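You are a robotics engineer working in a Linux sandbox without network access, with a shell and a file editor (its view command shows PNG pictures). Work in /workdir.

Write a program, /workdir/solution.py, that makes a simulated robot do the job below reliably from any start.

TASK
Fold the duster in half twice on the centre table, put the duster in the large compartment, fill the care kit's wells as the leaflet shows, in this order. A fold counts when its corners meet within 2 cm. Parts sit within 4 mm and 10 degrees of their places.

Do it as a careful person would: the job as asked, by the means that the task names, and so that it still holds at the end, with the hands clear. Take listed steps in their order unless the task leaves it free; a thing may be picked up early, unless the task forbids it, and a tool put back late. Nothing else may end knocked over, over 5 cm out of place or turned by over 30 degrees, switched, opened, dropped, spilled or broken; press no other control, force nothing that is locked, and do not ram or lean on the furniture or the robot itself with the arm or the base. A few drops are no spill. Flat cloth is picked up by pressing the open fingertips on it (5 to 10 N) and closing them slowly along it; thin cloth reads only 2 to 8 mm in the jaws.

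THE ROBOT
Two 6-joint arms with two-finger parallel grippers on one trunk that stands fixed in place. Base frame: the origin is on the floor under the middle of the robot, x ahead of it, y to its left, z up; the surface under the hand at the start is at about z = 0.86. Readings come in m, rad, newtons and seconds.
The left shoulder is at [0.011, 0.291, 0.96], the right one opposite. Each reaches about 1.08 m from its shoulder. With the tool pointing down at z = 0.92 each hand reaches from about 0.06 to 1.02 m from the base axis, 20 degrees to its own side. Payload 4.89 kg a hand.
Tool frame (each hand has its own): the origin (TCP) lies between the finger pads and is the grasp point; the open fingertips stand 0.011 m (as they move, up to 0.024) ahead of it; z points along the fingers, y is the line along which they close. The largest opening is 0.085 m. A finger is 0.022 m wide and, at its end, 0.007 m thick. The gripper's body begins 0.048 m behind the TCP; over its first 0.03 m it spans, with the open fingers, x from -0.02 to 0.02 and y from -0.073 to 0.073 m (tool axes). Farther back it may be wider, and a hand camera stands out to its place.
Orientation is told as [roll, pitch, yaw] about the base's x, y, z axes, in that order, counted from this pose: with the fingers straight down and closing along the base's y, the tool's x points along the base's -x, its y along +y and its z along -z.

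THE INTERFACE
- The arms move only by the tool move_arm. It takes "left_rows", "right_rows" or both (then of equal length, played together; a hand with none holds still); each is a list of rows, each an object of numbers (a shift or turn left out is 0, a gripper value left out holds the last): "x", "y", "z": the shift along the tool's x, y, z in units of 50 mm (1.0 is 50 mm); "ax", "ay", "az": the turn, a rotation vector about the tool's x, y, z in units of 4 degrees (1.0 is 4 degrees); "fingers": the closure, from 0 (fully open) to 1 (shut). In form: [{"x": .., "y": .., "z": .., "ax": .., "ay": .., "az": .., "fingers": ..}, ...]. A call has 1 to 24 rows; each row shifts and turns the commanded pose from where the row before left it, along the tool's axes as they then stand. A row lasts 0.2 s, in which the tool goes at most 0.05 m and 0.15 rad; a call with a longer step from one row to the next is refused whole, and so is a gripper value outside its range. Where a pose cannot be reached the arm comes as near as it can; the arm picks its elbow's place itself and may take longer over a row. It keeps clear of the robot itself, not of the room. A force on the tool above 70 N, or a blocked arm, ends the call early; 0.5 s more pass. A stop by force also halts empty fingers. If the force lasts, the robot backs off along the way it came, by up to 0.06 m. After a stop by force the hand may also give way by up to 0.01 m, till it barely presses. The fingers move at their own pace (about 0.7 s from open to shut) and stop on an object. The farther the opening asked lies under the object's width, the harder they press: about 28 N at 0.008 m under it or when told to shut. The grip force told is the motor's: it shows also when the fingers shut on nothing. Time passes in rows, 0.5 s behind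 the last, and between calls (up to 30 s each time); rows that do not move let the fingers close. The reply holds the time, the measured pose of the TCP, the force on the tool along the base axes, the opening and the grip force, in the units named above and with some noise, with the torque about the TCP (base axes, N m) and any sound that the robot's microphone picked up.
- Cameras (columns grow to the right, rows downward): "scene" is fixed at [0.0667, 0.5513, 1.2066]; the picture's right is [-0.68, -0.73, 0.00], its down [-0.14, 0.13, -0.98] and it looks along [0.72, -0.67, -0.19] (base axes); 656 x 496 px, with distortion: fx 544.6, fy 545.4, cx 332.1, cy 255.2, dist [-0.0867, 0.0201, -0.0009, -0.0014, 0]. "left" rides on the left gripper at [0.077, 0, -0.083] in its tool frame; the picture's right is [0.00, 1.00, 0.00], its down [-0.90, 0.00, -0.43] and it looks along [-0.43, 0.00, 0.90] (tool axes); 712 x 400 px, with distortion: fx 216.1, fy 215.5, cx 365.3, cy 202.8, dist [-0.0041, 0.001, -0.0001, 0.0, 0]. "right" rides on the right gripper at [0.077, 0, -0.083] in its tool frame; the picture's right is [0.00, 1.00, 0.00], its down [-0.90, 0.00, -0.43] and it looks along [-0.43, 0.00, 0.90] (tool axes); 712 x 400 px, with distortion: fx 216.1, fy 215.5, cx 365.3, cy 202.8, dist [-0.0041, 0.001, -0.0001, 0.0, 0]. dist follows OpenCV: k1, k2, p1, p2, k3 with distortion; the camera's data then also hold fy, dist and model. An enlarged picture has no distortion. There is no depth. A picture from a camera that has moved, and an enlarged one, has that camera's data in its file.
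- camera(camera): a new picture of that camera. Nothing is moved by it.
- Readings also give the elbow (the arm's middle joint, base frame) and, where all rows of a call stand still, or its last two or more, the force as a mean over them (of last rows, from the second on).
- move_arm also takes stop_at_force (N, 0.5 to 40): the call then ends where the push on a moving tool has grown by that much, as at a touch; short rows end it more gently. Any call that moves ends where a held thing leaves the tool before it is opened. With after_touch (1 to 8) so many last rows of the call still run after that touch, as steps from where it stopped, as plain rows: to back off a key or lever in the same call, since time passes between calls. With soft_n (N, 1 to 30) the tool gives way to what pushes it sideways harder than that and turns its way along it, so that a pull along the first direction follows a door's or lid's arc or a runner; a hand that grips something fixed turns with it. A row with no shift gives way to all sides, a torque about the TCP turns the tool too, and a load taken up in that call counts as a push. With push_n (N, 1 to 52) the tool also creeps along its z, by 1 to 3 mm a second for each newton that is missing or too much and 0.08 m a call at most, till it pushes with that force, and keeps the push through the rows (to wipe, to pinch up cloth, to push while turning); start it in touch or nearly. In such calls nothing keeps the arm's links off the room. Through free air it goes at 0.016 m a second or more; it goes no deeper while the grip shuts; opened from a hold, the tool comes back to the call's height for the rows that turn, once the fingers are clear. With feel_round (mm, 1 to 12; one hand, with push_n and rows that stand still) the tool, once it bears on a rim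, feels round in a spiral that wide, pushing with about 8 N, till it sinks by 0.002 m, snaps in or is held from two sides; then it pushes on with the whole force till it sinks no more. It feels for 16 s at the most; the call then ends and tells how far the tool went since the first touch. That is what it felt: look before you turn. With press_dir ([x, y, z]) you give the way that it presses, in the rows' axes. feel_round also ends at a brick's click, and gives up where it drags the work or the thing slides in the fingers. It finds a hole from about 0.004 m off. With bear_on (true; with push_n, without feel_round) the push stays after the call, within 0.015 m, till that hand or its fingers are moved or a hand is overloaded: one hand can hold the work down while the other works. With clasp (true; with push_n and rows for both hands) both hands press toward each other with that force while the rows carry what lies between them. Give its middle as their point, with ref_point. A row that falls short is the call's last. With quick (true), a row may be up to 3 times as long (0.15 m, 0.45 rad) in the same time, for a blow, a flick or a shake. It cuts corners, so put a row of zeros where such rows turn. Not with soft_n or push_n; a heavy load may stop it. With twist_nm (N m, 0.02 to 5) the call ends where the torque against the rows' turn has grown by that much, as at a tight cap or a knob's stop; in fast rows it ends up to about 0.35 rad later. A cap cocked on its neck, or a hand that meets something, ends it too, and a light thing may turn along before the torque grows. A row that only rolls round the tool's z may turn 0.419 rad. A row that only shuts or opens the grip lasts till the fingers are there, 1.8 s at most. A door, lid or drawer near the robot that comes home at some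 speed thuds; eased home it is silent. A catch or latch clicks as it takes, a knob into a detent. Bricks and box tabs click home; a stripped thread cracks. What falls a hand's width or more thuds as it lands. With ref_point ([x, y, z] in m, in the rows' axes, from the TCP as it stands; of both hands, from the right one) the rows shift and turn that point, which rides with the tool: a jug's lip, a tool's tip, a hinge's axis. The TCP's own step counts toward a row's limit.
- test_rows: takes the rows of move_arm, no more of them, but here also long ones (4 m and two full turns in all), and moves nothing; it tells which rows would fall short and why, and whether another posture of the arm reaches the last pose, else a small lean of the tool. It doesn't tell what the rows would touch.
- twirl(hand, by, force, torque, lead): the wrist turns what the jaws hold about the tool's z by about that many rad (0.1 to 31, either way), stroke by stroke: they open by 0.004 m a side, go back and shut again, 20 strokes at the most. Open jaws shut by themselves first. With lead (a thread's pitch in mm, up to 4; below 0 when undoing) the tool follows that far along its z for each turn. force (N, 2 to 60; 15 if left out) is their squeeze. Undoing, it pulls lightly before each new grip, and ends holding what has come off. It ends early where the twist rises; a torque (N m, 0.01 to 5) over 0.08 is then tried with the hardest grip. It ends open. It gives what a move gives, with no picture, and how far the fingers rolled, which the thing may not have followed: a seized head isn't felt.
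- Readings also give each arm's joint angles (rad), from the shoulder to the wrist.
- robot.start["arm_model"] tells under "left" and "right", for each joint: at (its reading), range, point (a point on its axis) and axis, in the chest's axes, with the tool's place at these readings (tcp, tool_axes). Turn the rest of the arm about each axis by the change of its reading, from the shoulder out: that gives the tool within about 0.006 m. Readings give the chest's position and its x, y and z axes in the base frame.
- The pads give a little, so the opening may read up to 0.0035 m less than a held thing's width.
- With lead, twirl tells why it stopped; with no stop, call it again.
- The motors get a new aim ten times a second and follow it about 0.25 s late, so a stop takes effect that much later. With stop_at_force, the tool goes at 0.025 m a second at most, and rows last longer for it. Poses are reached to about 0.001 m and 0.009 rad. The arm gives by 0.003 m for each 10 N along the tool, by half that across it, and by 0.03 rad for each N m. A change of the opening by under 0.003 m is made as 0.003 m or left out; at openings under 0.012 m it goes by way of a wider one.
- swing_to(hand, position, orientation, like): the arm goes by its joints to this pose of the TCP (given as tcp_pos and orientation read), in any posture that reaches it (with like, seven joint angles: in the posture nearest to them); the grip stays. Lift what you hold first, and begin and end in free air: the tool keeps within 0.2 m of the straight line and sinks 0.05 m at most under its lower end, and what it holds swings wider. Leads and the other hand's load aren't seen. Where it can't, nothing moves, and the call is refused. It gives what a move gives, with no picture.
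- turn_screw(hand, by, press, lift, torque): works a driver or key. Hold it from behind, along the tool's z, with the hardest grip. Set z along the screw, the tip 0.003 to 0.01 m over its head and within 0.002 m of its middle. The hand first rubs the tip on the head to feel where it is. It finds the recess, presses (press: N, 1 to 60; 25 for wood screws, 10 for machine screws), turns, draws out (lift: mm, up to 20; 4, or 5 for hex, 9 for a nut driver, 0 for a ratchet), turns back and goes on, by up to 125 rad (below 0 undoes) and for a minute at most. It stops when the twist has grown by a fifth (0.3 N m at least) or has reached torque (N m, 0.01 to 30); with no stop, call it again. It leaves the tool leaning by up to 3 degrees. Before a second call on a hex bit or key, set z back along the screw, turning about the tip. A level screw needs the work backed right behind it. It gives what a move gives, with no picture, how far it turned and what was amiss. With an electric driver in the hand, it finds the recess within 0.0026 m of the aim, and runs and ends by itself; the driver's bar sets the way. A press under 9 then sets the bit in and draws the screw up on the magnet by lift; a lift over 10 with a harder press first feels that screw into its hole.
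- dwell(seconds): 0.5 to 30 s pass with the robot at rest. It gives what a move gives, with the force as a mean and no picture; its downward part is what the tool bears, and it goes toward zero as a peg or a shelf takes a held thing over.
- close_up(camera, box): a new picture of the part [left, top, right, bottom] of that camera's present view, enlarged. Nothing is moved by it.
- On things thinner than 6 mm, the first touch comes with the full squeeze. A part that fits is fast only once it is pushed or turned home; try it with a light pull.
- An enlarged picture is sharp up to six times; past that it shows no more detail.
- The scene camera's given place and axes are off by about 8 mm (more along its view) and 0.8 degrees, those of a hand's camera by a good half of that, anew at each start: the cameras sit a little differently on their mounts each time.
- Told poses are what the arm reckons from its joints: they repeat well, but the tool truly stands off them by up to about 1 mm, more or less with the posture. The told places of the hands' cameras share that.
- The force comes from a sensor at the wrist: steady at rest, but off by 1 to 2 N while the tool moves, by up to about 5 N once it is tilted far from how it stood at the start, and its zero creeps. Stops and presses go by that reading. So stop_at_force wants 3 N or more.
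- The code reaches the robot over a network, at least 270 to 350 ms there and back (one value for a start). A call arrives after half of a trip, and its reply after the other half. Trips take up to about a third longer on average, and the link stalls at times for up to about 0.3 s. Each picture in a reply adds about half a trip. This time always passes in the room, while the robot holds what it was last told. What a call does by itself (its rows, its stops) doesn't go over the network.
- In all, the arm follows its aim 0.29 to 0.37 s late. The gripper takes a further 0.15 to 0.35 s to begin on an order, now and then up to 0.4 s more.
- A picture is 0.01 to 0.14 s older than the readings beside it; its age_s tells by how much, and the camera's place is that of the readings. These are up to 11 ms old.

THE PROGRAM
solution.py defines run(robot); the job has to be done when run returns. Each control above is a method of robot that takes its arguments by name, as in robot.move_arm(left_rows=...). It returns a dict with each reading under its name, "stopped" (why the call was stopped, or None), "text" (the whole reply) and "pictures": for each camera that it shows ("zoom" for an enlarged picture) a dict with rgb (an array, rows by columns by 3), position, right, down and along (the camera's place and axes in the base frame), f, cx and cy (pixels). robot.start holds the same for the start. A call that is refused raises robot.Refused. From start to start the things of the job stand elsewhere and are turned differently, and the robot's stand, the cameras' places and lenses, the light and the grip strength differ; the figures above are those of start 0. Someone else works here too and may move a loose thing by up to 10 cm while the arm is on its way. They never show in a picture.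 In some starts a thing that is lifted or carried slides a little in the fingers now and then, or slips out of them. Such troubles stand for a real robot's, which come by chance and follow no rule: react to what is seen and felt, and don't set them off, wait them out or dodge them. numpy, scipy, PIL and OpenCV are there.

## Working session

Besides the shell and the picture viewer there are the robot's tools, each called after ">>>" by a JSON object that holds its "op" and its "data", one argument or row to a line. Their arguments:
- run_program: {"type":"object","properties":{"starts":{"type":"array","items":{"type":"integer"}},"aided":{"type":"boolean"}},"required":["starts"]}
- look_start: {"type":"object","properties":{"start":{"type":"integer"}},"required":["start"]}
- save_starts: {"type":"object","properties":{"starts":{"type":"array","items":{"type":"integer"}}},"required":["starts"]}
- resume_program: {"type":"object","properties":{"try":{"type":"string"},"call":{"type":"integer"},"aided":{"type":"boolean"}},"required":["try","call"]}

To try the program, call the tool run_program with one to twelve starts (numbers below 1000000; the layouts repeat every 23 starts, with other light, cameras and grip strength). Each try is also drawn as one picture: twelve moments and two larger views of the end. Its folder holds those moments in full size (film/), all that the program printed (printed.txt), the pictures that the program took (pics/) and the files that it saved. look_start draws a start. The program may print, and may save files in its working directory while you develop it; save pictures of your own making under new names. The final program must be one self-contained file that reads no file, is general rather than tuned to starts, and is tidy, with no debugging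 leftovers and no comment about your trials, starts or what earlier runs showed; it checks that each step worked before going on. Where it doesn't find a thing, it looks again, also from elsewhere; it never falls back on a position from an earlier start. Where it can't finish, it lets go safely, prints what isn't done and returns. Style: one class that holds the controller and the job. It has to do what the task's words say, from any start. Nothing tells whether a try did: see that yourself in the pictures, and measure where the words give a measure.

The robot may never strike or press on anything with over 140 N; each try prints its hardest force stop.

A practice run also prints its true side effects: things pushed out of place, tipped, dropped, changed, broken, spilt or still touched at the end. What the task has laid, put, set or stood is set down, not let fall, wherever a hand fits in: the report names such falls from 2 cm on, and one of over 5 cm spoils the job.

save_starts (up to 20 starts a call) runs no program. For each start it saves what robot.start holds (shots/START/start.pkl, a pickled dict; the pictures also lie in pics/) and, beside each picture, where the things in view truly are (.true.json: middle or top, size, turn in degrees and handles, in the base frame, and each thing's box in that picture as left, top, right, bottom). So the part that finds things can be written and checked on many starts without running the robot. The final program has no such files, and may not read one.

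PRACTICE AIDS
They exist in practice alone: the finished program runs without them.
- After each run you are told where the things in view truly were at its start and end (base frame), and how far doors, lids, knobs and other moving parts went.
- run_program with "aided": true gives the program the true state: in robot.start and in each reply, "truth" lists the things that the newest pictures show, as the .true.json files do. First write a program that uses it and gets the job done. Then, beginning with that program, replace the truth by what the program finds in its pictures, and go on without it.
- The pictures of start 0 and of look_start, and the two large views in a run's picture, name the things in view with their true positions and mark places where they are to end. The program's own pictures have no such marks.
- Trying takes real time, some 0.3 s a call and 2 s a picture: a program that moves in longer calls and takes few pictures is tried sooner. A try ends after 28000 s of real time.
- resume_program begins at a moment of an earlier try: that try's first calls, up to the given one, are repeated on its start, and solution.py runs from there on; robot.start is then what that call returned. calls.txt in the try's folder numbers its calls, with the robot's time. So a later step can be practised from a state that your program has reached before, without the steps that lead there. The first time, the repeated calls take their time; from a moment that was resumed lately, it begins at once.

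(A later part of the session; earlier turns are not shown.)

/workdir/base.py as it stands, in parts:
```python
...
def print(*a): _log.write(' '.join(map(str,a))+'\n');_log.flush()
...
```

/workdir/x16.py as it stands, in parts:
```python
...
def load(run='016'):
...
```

View /workdir/v/a.png

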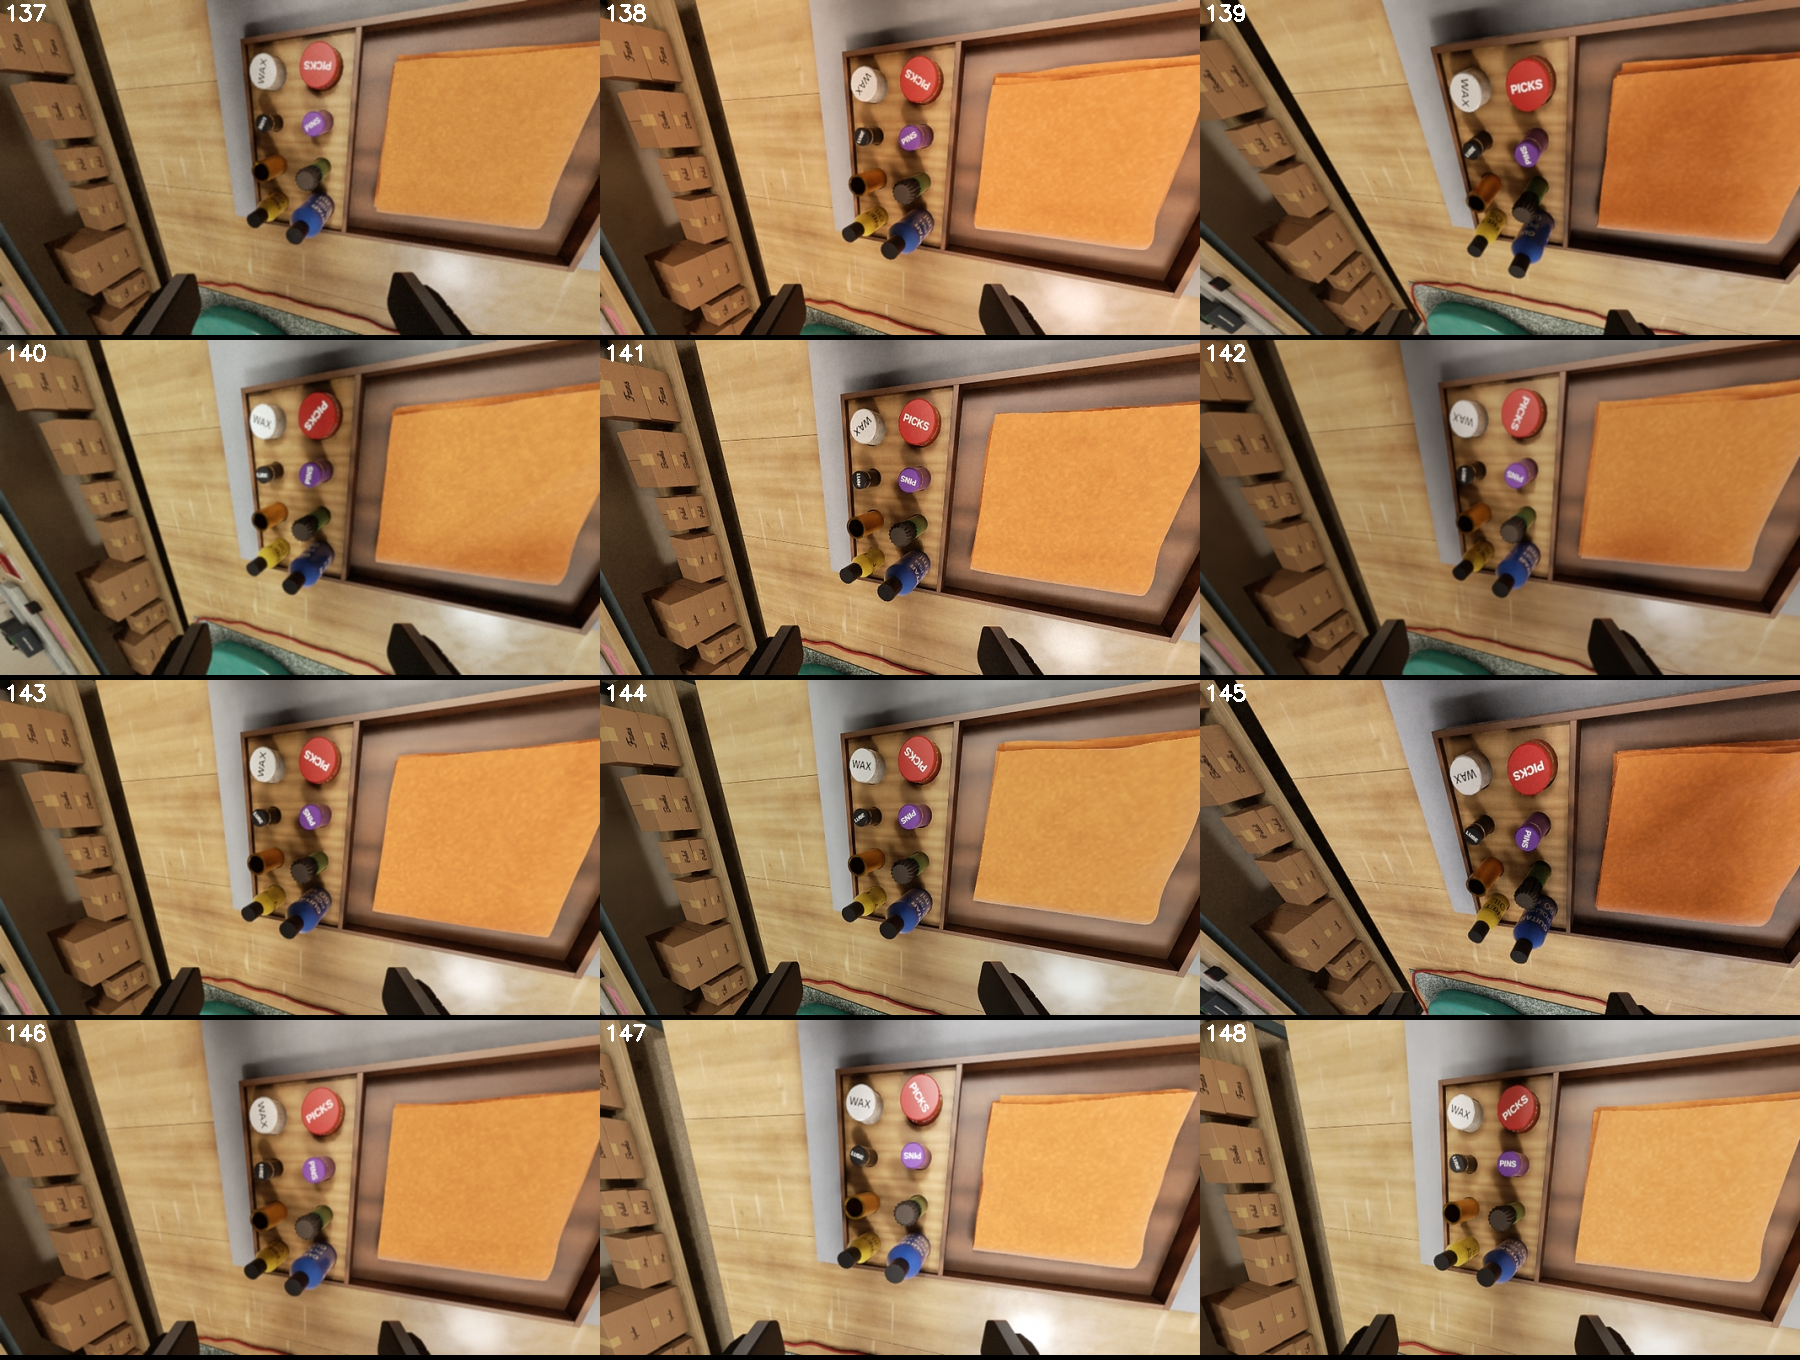

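```bash
cd /workdir && sed -n '/def move_part/,/def clear_well/p' solution.py; sed -n '/def survey/,/^    def /p' solution.py; cat runs/049_start137/pics/764_right.json | head -c 600; echo; cat > tmp/seq.py <<'EOF'
import glob,json,numpy as np
for s in range(137,149):
    out=[]
    for p in sorted(glob.glob(f'runs/049_start{s}/pics/*.json')):
        n,k=p.split('/')[-1][:-5].split('_')
        j=json.load(open(p)); pos=j.get('position') or j.get('pos')
        if pos[1]>-0.02 or k=='scene' or k=='left': c='.'
        elif k=='zoom': c='Z' if pos[2]>1.2 else 'z'
        else: c='r'
        out.append(c)
    print(s,''.join(out))
EOF
python3 tmp/seq.py
```

```text
    def move_part(self, name, to_well):
        """One move of a part toward its well; tells whether it went as planned."""
        try:
            plan = self.approach(name, to_well)
            if plan:
                self.take(name, plan)
                if self.put(name, plan):
                    self.check_seat(name)
                elif plan["at_well"]:
                    self.survey()
            return True
        except Trouble:
            self.let_all_go()
            self.survey()
            return False

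    def shift_neighbour(self, name):
        """Stands the nearest loose part that may be in a part's way somewhere else."""
        gaps = {other: np.linalg.norm(self.middle(other) - self.middle(name)) for other in self.parts
                if name in self.parts and other not in self.seated | {name}}
        if min(gaps.values(), default=np.inf) < 0.075:
            self.move_part(min(gaps, key=gaps.get), False)

    def clear_well(self, name):
    def survey(self):
        """Looks for all parts: in front of the case first, then farther round for those that are missing."""
        self.fixtures["unseen"] = [UNSEEN]
        views, doubts = self.check_case() if self.parts else [], {}
        wanted = sorted(set(PARTS) - self.seated, key=lambda name: list(COLOURS).index(PARTS[name]["shape"][0][3]))
        for name in set(wanted) & set(self.parts):
            self.parts[name]["mark"] = 0.0
        near, _, right, left = self.board
        for x, ys in ((near + 0.05, (right + 0.03, (right + left) / 2, left)), (near + 0.2, (left, 0, right - 0.05)),
                      (near + 0.12, (right - 0.12, -0.1, 0.1, left + 0.15))):
            if not wanted:
                break
            views += [self.look("right", placed(self.bench, vec(x, y, PLATE)), 0.31, vec(0.12, 0.19, 0)) for y in ys]
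            places = placed(self.bench, grid((near - 0.06, x + 0.13, min(ys) - 0.18, max(ys) + 0.16), 0.004, 0).reshape(-1, 3))
            for name in list(wanted):
                rivals = self.search(name, views, places, len(views) > 5)
                if rivals:
                    level = self.levelled(name, views, self.top_first(name, views, rivals[0]))
                    self.parts[name] = level or rivals[0]
                    doubts[name] = [] if level and len(rivals) == 1 else rivals
                    if rivals[0]["mark"] > (SURE if PARTS[name]["shape"][0][3] not in ("black", "white") else 0.55):
                        wanted.remove(name)
        for name, rivals in doubts.items():
            if rivals:
                self.parts[name] = max((self.inspect(name, rival) for rival in rivals), key=lambda part: part["mark"])
        del self.fixtures["unseen"]

    # ---- handling the parts ----

    def grips(self, name):
{"position": [0.64, -0.2963, 1.0454], "right": [-0.452, 0.8906, -0.0495], "down": [0.7549, 0.4114, 0.5109], "along": [0.4753, 0.1935, -0.8582], "f": 216.1, "cx": 365.3, "cy": 202.8, "fy": 215.5, "dist": [-0.0041, 0.001, -0.0001, 0.0, 0], "model": "radial", "age_s": 0.032}
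137 .r.ZzZzzz.zzz..zz.zzz..........rrrr......rrrrrrr.............ZrrZZZzzzz.zzzrzrrrrrrrrzzrzrrrrrzzrzrrrrrrzzZzzzz..zzzzzzzzrzrrrrrzrrrrrrrrrrrrzrrrrzzrzrrrrzzrzrrrrrrrzrrrrrrzzrzrrrrrzzrzrrrzzrzrrrrrrzzZzz
138 .r.ZzZzzz.zzz..zz.rzrrr.....rrrrrrr.......z...ZrrZZZzzzz.rzrrrrrrzzrzrZzzzz.rzrrrrrrrzzrzrrrrzzrzrrrrrzzrzrrrrrrrzrrrrzzrzrrrrrzzrzrrrrzzrzrrrzzZzz
139 .r.Zzzzzz.zzz..zz.zzz.........rrrrrrr...............ZrrZZZzzzz.zzzrzrrrrrrrrrrrrrrzrrrrzzrzrrrrrrrzzrzrrrrrzzrzrrrrrrzzrzrrrrrrrzrrrrrrzzrzrrrzzrzrrrrrrrrrrrrrzrrrrzzrzrrrrrrzzZzz
140 .r.ZzZzzz.zzz..zzzz..zz.....rrrrrrrrrr........z...ZrrZZZzzzzzrzrrrrrrrrrzzrzrrrrrzzrzrrrrzzrzrrrrrzzrzrrrrrrrzzrzrrrrzzrzrrrrrrrrrrrrzrrrzzrzrrrrrrrrrrrrrzrrrrrzzZzz
141 .r.ZzZzzz.zzz..zz.rzrrrrrr.................z...ZrrZZZzzzz.rzrrrrrrrrzzrzrrrrrrrzzrzrrrrrrzzrzrrrrzzrzrrrzzrzrrrrzzrzrrrrrrrrrrrrzrrrzzrzrrrzzZzz
142 .r.ZzZzzz.zzz..zz......rrrrr............ZrrZZZzzzz.rzrrrrrzzrzrrrrrzzrzrrrrrrzzrzrrrrrzzrzrrrrrzzrzrrrrrrzzrzrrrrrzzrzrrrrzzZzz
143 .r.ZzZzzz.zzz..zz.rzrrrrrrrrr........z...ZrrZZZzzzz.rzrrrrrrrrzzrzrrrrrrzzrzrrrrrrzzrzrrrrrrzzrzrrrrzzrzrrrrrrrzrrrrzzrzrrrrrrrrrrrrrzrrrrzzrzrrrzzZzz
144 .r.ZzZzzz.zzz..zz.rzrrrrrr.....rrrrrrrrr........z...ZrrZZZzzzz.rzrrrrrrzzrzrrrrrzzrzrrrrrzzrzrrrrrrrzzrzrrrrrrrzzrzrrrrrrrzrrrrrrzzZzzzz.rzrrrrrrrzrrrrrrzzrzrrrrrrrrrrrzrrrrzzZzz
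145 .r.Zzzzzz.zzz..zz.....rrrrr...............ZrrZZZzzzz.rzrrrrrrzzrzrrrrrrzzrzrrrrzzrzrrrrrrzzrzrrrrzzrzrrrrrrrzzrzrrrrrrrzrrrzzrzrrrzzZzz
146 .r.ZzZzzz.zzz..zz.......rrrrrrrr....rrrrrrr.............ZrrZZZzzzz.rzrrrrrrzzrzrrrrrrzzrzrrrrrrzzrzrrrrzzrzrrrzzrzrrrrrrzzZzzzz.rzrrrzzrzrrrrrrrrrrrrrzrrrrrzzZzz
147 .r.ZzZzzz.zzz..zzzzzzzz.zz.....rrrrrrrrrrrzrrrrrrzrrrrrrrrr........z...ZrrZZZzzzzzzzzrzrrrrrzzrzrrrrrzzrzrrrrrrrzzrzrrrrrzzrzrrrrrrrzrrrrrrrzzrzrrrrzzZzzzzzzzzrzrrrrrrrrrrrrrzrrrrzzrzrrrrrrzzZzz
148 .r.ZzZzzz.zzz..zzzzzzzzzrzrrrrrrrrzrrrrrr......................z...ZrrZZZzzzzzrzrrrrrrzzrzrrrrrzzrzrrrrrrzzrzrrrrrrzzrzrrrrzzrzrrrrrrzzZzzzzzrzrrrrrrrrrrrrrzrrrrzzrzrrrrzzZzz
```

```bash
cd /workdir && cat > tmp/seq2.py <<'EOF'
import glob,json,cv2,numpy as np
rows=[]
for s in (137,138,144,146,147,148):
    items=[]
    for p in sorted(glob.glob(f'runs/049_start{s}/pics/*.json')):
        n,k=p.split('/')[-1][:-5].split('_')
        j=json.load(open(p)); pos=j.get('position') or j.get('pos')
        if pos[1]>-0.02 or k in('scene','left'): c='.'
        elif k=='zoom': c='Z' if pos[2]>1.2 else 'z'
        else: c='r'
        items.append((c,p[:-4]+'png',n))
    st=''.join(i[0] for i in items)
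    a=st.index('ZrrZZZ')+6
    b=st.index('Z',a)
    row=[]
    for c,p,n in items[b-4:b]+[items[b+2]]:
        im=cv2.resize(cv2.imread(p),(384,216),interpolation=cv2.INTER_AREA)
        cv2.putText(im,f'{s} {n}{c}',(4,18),0,.6,(255,255,255),2); row.append(im)
    rows.append(np.hstack(row))
cv2.imwrite('v/a.png',np.vstack(rows))
EOF
python3 tmp/seq2.py
```

```text
(no output)
```

View /workdir/v/a.png

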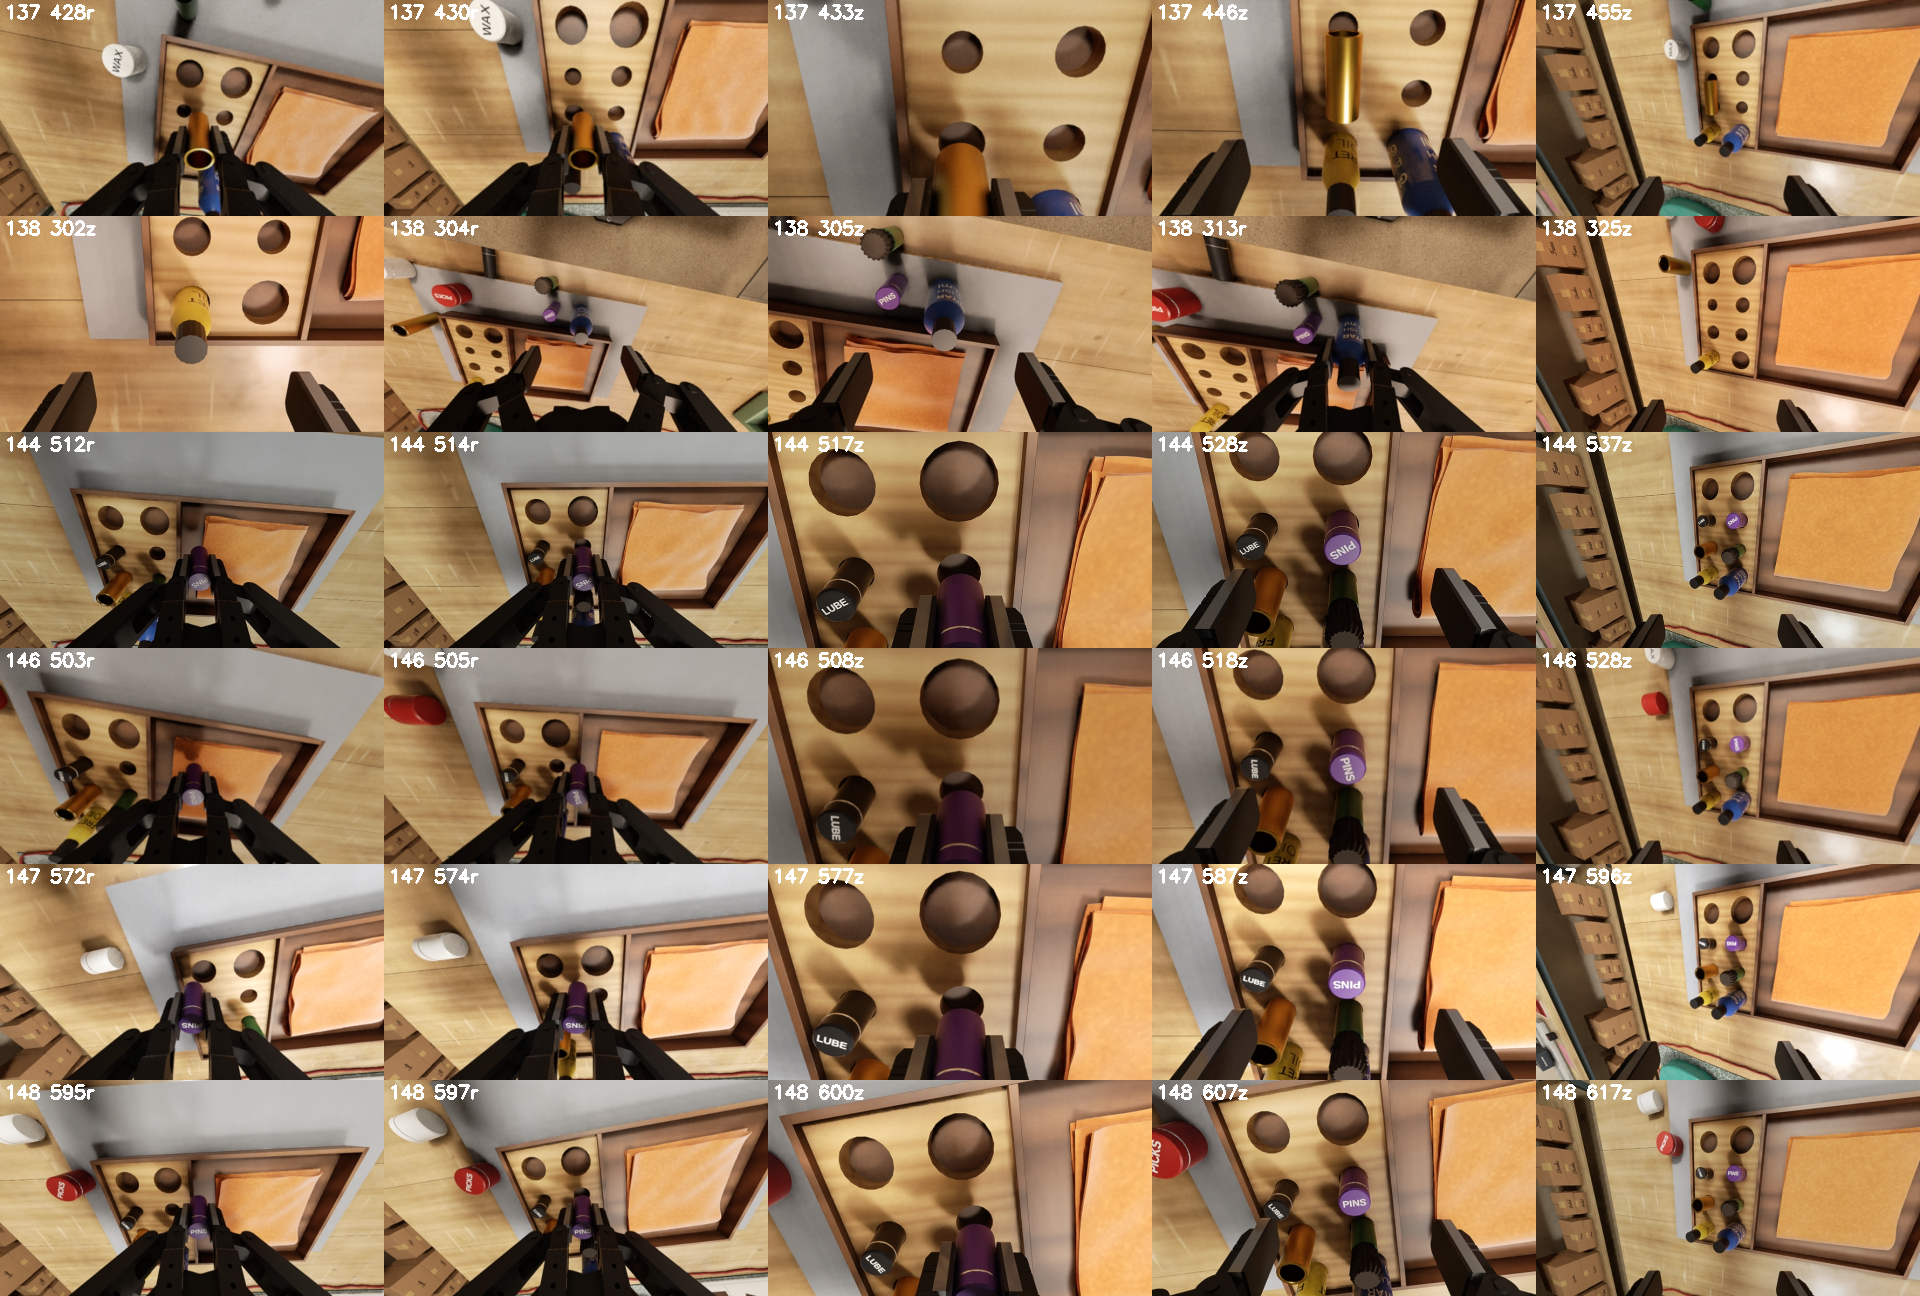

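```bash
cd /workdir && cat > tmp/seq3.py <<'EOF'
import glob,cv2,numpy as np
ims=[]
for s,lo,hi,step in ((138,305,352,1),(137,446,560,2)):
    ps=[p for p in sorted(glob.glob(f'runs/049_start{s}/pics/*.png')) if lo<=int(p.split('/')[-1][:3])<=hi and 'scene' not in p and 'left' not in p]
    ps=ps[::step][:10 if s==138 else 15]
    for p in ps:
        im=cv2.resize(cv2.imread(p),(384,216),interpolation=cv2.INTER_AREA)
        cv2.putText(im,f'{s} {p.split("/")[-1][:5]}',(4,18),0,.6,(255,255,255),2); ims.append(im)
    while len(ims)%5: ims.append(0*ims[0])
cv2.imwrite('v/a.png',np.vstack([np.hstack(ims[i:i+5]) for i in range(0,len(ims),5)]))
EOF
python3 tmp/seq3.py; sed -n 303,322p runs/049_start138/calls.txt; sed -n 430,447p runs/049_start137/calls.txt; sed -n '/    def take(self/,/    def move_part/p' solution.py
```

```text
303 603.7 s move_arm
304 604.0 s camera
305 606.0 s move_arm
306 606.2 s camera
307 608.2 s move_arm
308 608.5 s camera
309 610.3 s move_arm
310 610.7 s camera
311 612.6 s move_arm
312 612.9 s camera
313 614.8 s move_arm
314 615.1 s camera
315 616.4 s move_arm
316 617.6 s move_arm
317 617.9 s close_up
318 619.2 s move_arm
319 620.9 s move_arm
320 622.0 s move_arm
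321 624.6 s move_arm
322 626.7 s move_arm
430 882.3 s dwell
431 882.6 s close_up
432 889.1 s move_arm
433 890.4 s dwell
434 890.8 s close_up
435 894.1 s move_arm
436 895.4 s dwell
437 895.8 s close_up
438 899.1 s move_arm
439 900.4 s dwell
440 900.7 s close_up
441 905.8 s move_arm
442 906.1 s camera
443 906.6 s close_up
444 908.6 s move_arm
445 911.0 s move_arm
446 912.1 s move_arm
447 913.2 s move_arm
    def take(self, name, plan):
        """Grips a resting part as planned. A pose in which that fails is kept in mind, to be shunned."""
        point, axes = self.hold_pose(plan["grip"], self.parts[name], plan["spin"])
        self.balked.append((point, axes))
        width = 2 * PARTS[name]["shape"][0][0]
        self.move([{"right": (self.hover((point, axes), width + TAKING_ROOM)[0], axes)}], opening=width + TAKING_ROOM)
        stop = self.move([{"right": (point, axes)}], 0.006, stop_at_force=6)
        if stop and np.linalg.norm(self.pose("right")[0] - point) > 0.004:
            raise Trouble("the fingers met something above the " + name)
        self.steer(plan["grip"][2], self.parts[name]["foot"])
        self.stay(["right"], 3, np.linspace(width + 0.006, width - 0.01, 3))
        self.call("dwell", seconds=0.5)
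        if not self.gripping(name):
            raise Trouble("the " + name + " is not in the fingers")
        self.balked.pop()
        self.slid = 0.0
        self.take_as_held(name, self.parts.pop(name))

    def skimming(self, ways):
        """Row poses through waypoints, each as low as is clear of things, and how far the held part is over the ground."""
        points, axes = self.trace([{"right": pose} for pose in ways], CARRY_STEP, 0.09)["right"]
        points, axes = np.vstack([self.aim["right"][0], points]), np.concatenate([[self.aim["right"][1]], axes])
        points[:, 2] = 0
        centres, radii = self.balls("right", points, axes, self.width("right"))
        rungs = np.arange(1.09, 0.875, -0.005)
        free = np.array([(self.distance(centres + rung * UP) - radii).min(-1) > 0.007 for rung in rungs])
        lowest = rungs[np.maximum(np.argmin(free, 0) - 1, 0)]
        rows = np.arange(len(points))
        points[:, 2] = np.max(lowest - 0.01 * np.maximum(np.abs(rows[:, None] - rows) - 1, 0), 1)
        bottom = points[:, 2] + (axes[:, 2] @ self.load["right"][:, :3].T).min(1)
        return points, axes, bottom - self.support(points)

    def tones_on(self, name):
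        """What the hand's camera shows all over the held part, were it to hang lower by each of the slides."""
        view, held = self.picture("right"), self.held_pose()
        feet, axes = held["foot"] - np.outer(SLIDES, UP), np.tile(held["axis"], (len(SLIDES), 1))
        rims = [pixels for _, _, pixels, _, _ in self.outlines(name, view, feet, axes)]
        return np.hstack([sample(view["tones"], size * rim + (1 - size) * rim.mean(1, keepdims=True))
                          for rim in rims for size in (0.3, 0.5, 0.7, 0.85)])

    def follow_slide(self, name, before):
        """Returns how the held part looks. If it has slid since before, notes its new place and raises the hand by as much."""
        tones = self.tones_on(name)
        change = np.linalg.norm(tones - before, axis=-1).mean(1)
        index = np.argmin(np.where(SLIDES > 0, 1.6 * change + 0.05, change))
        if index:
            held = self.held_pose()
            self.take_as_held(name, {**held, "foot": held["foot"] - SLIDES[index] * UP})
            self.slid += SLIDES[index]
            self.shift(["right"], SLIDES[index] * UP, step=0.01)
        return tones[index]

    def carry(self, name, goal):
        """Takes the held part to a pose gently and low, and as far as can be over the case, whose walls would stop a roll.

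        The part is watched on the way, so that it is not dragged into things if it slides in the fingers.
        """
        middle = self.grip[2] + self.grip[3] * self.length(name) / 2
        near, far, right, left = widened(CASE_AREA, -0.045)

        def over_case(pose, aside):
            local = np.clip(in_frame(self.case, pose[0] + pose[1] @ middle) + vec(0, aside, 0), (near, right, 0), (far, left, 2))
            return placed(self.case, local) - pose[1] @ middle, pose[1]

        best = np.inf, None
        for ways in [[over_case(self.aim["right"], aside), over_case(goal, 0), goal] for aside in (0, -0.07, 0.07)] + [[goal]]:
            points, axes, fall = self.skimming(ways)
            exposed = ~inside(in_frame(self.case, points + axes @ middle), CASE_AREA, -0.015)
            turning = np.linalg.norm(np.gradient(axes @ self.grip[3], axis=0), axis=1) > 0.02
            risk = np.sum((fall + 0.02) * (1 + exposed * (2 + 3 * turning)))
            if risk < best[0] and self.reachable("right", points, axes, STRETCH + 0.008).all():
                best = risk, (points, axes)
        if best[1] is None:
            return self.travel({"right": goal}, step=CARRY_STEP)
        (points, axes), look, earlier = best[1], self.tones_on(name)[0], self.slid
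        stop = self.move([{"right": (points[0], axes[0])}], CARRY_STEP)
        for first in range(1, len(points), 4):
            if not stop:
                look = self.follow_slide(name, look)
                stop = self.play({"right": (points[first:first + 4] + (self.slid - earlier) * UP, axes[first:first + 4])})
        stop = stop or self.move([{"right": (goal[0] + (self.slid - earlier) * UP, goal[1])}], CARRY_STEP)
        if stop:
            raise Trouble("the arm was stopped: " + stop)

    def track_case(self, view):
        """Measures the case anew from close by, so that the arm's own small errors drop out; tells whether it could."""
        case, fit = self.fit_case([view], self.case, reaches=(0.004, 0.002, 0.001), play=0.004)
        if fit > 0.45:
            self.set_case(case)
        return fit > 0.45

    def case_was_moved(self):
        """Whether the right hand, from where it is, sees the case elsewhere than it was thought; takes the new pose if so."""
        view = self.picture("right")
        fit = self.fit_case([view], self.case, play=0.004)[1]
        if fit > 0.6:
            return False
        case, better = self.fit_case([view], self.spot_case(view)[1], reaches=(0.008, 0.005, 0.002, 0.001))
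        moved = better > max(fit + 0.1, 0.45) and 0.004 < np.linalg.norm((case - self.case) * vec(1, 1, 0.15)) < 0.15
        if moved:
            self.set_case(case)
        return moved

    def lower(self, goal):
        """Lowers the held part till it touches; returns how far above its goal its foot should then be."""
        down = self.held_pose()["foot"][2] - goal[2] + 0.008 + self.slid
        self.shift(["right"], -down * UP, step=0.004, stop_at_force=4)
        return self.held_pose()["foot"][2] - goal[2]

    def set_down(self, plan):
        """Brings the held part down on its goal, feeling for the well if it meets the rim; returns how far it stays short."""
        goal = plan["foot"]
        point, axes = self.hold_pose(self.grip, plan, plan["end_spin"])
        self.move([{"right": (at_height(point, self.aim["right"][0][2]), axes)}], CARRY_STEP)
        over = goal[2] + (0.023 if plan["at_well"] else 0.01)
        if self.shift(["right"], min(over - self.held_pose()["foot"][2], 0) * UP, step=0.005, stop_at_force=4):
            return self.held_pose()["foot"][2] - goal[2]
        self.steer(self.grip[2], goal)
        short = self.lower(goal)
        if plan["at_well"] and 0.008 < short < PLATE - CASE_FLOOR + 0.006:
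            self.stay(["right"], 3, push_n=5, feel_round=4, press_dir=(-UP @ self.aim["right"][1]).tolist())
            if self.held_pose()["foot"][2] < goal[2] + short - 0.0015 and self.lower(goal) < short - 0.007:
                short = self.held_pose()["foot"][2] - goal[2]
        return short

    def put(self, name, plan):
        """Carries the held part to its goal. One that will not go in is stood on a free spot, to be taken anew."""
        sighted = True
        for _ in range(3):
            self.carry(name, self.hover(self.hold_pose(self.grip, plan, plan["end_spin"]), self.width("right")))
            if self.gripping(name) and plan["at_well"]:
                view = self.close_up("right", plan["foot"] + vec(-0.01, 0, 0.015) + vec(0.06, 0.08, 0) * CORNERS)
                sighted = self.track_case(view)
                plan["foot"] = self.well(name)
            short = self.set_down(plan) if self.gripping(name) and (sighted or not plan["at_well"]) else np.inf
            if not self.gripping(name):
                break
            if short < (0.008 if plan["at_well"] else 0.04):
                self.let_go(name, {"foot": plan["foot"], "axis": plan["axis"], "mark": float(sighted)})
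                return plan["at_well"]
            if short < np.inf:
                held = self.held_pose()
                self.take_as_held(name, {**held, "foot": at_height(held["foot"], min(held["foot"][2], PLATE))})
                self.shift(["right"], 0.02 * UP, step=0.01)
            sighted = sighted or self.case_was_moved()
            plan = self.plan_move(name, sighted and short == np.inf)
            if plan is None:
                break
        raise Trouble("the " + name + " could not be put down")

    def let_go(self, name, part):
        opening = 2 * PARTS[name]["shape"][0][0] + LEAVING_ROOM
        self.stay(["right"], 4, np.minimum(opening, np.linspace(opening - 0.006, opening + 0.003, 4)))
        self.grip = self.load["right"] = None
        self.parts[name] = part
        point, axes = self.aim["right"]
        self.move([{"right": (point + 0.015 * UP, axes)}, {"right": self.hover((point, axes), FULL_OPENING)}], 0.012)

    def check_seat(self, name):
        """Looks whether the part just let go stands in its well."""
        self.stay(["right"], 3, FULL_OPENING)
        view = self.close_up("right", self.middle(name) + vec(0.06, 0.08, 0.04) * CORNERS)
        self.seated.add(name)
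        self.track_case(view)
        if not self.sits(name, [view]):
            self.survey()

    def move_part(self, name, to_well):
```

View /workdir/v/a.png

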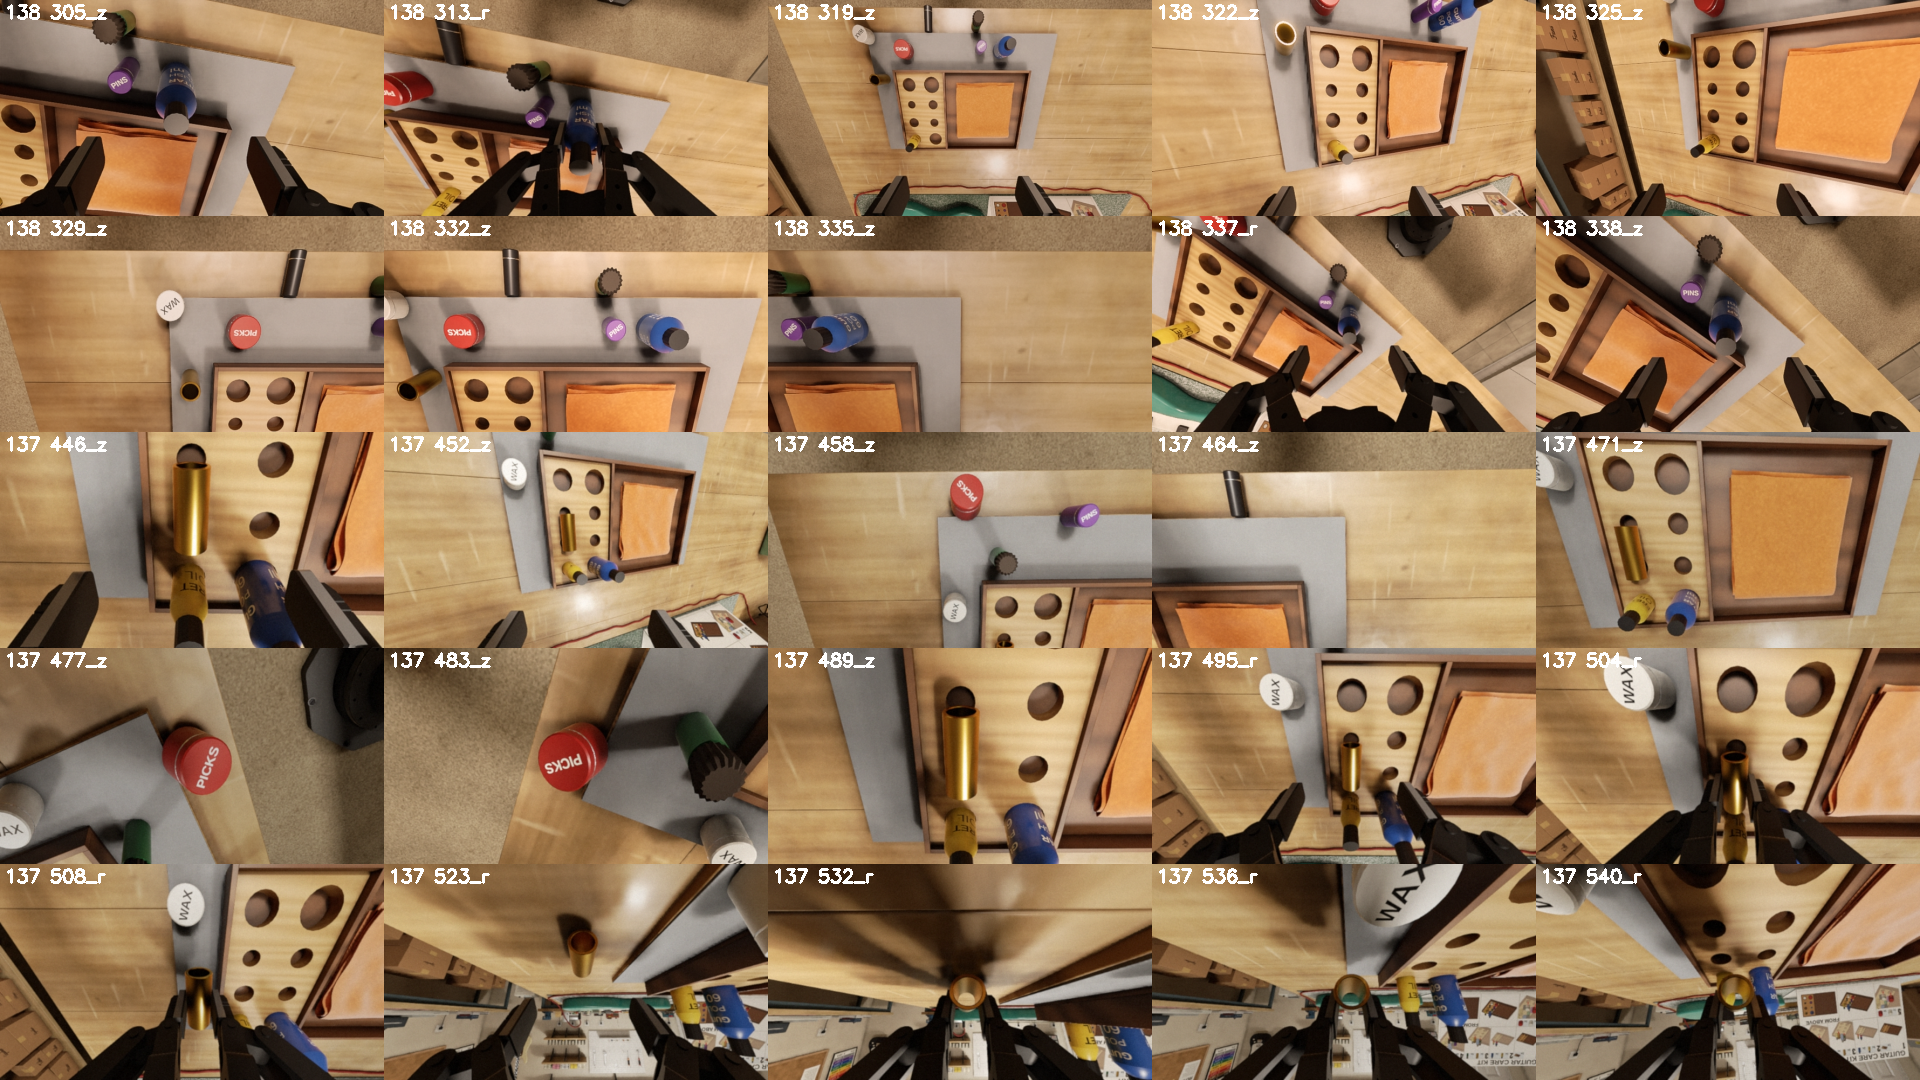

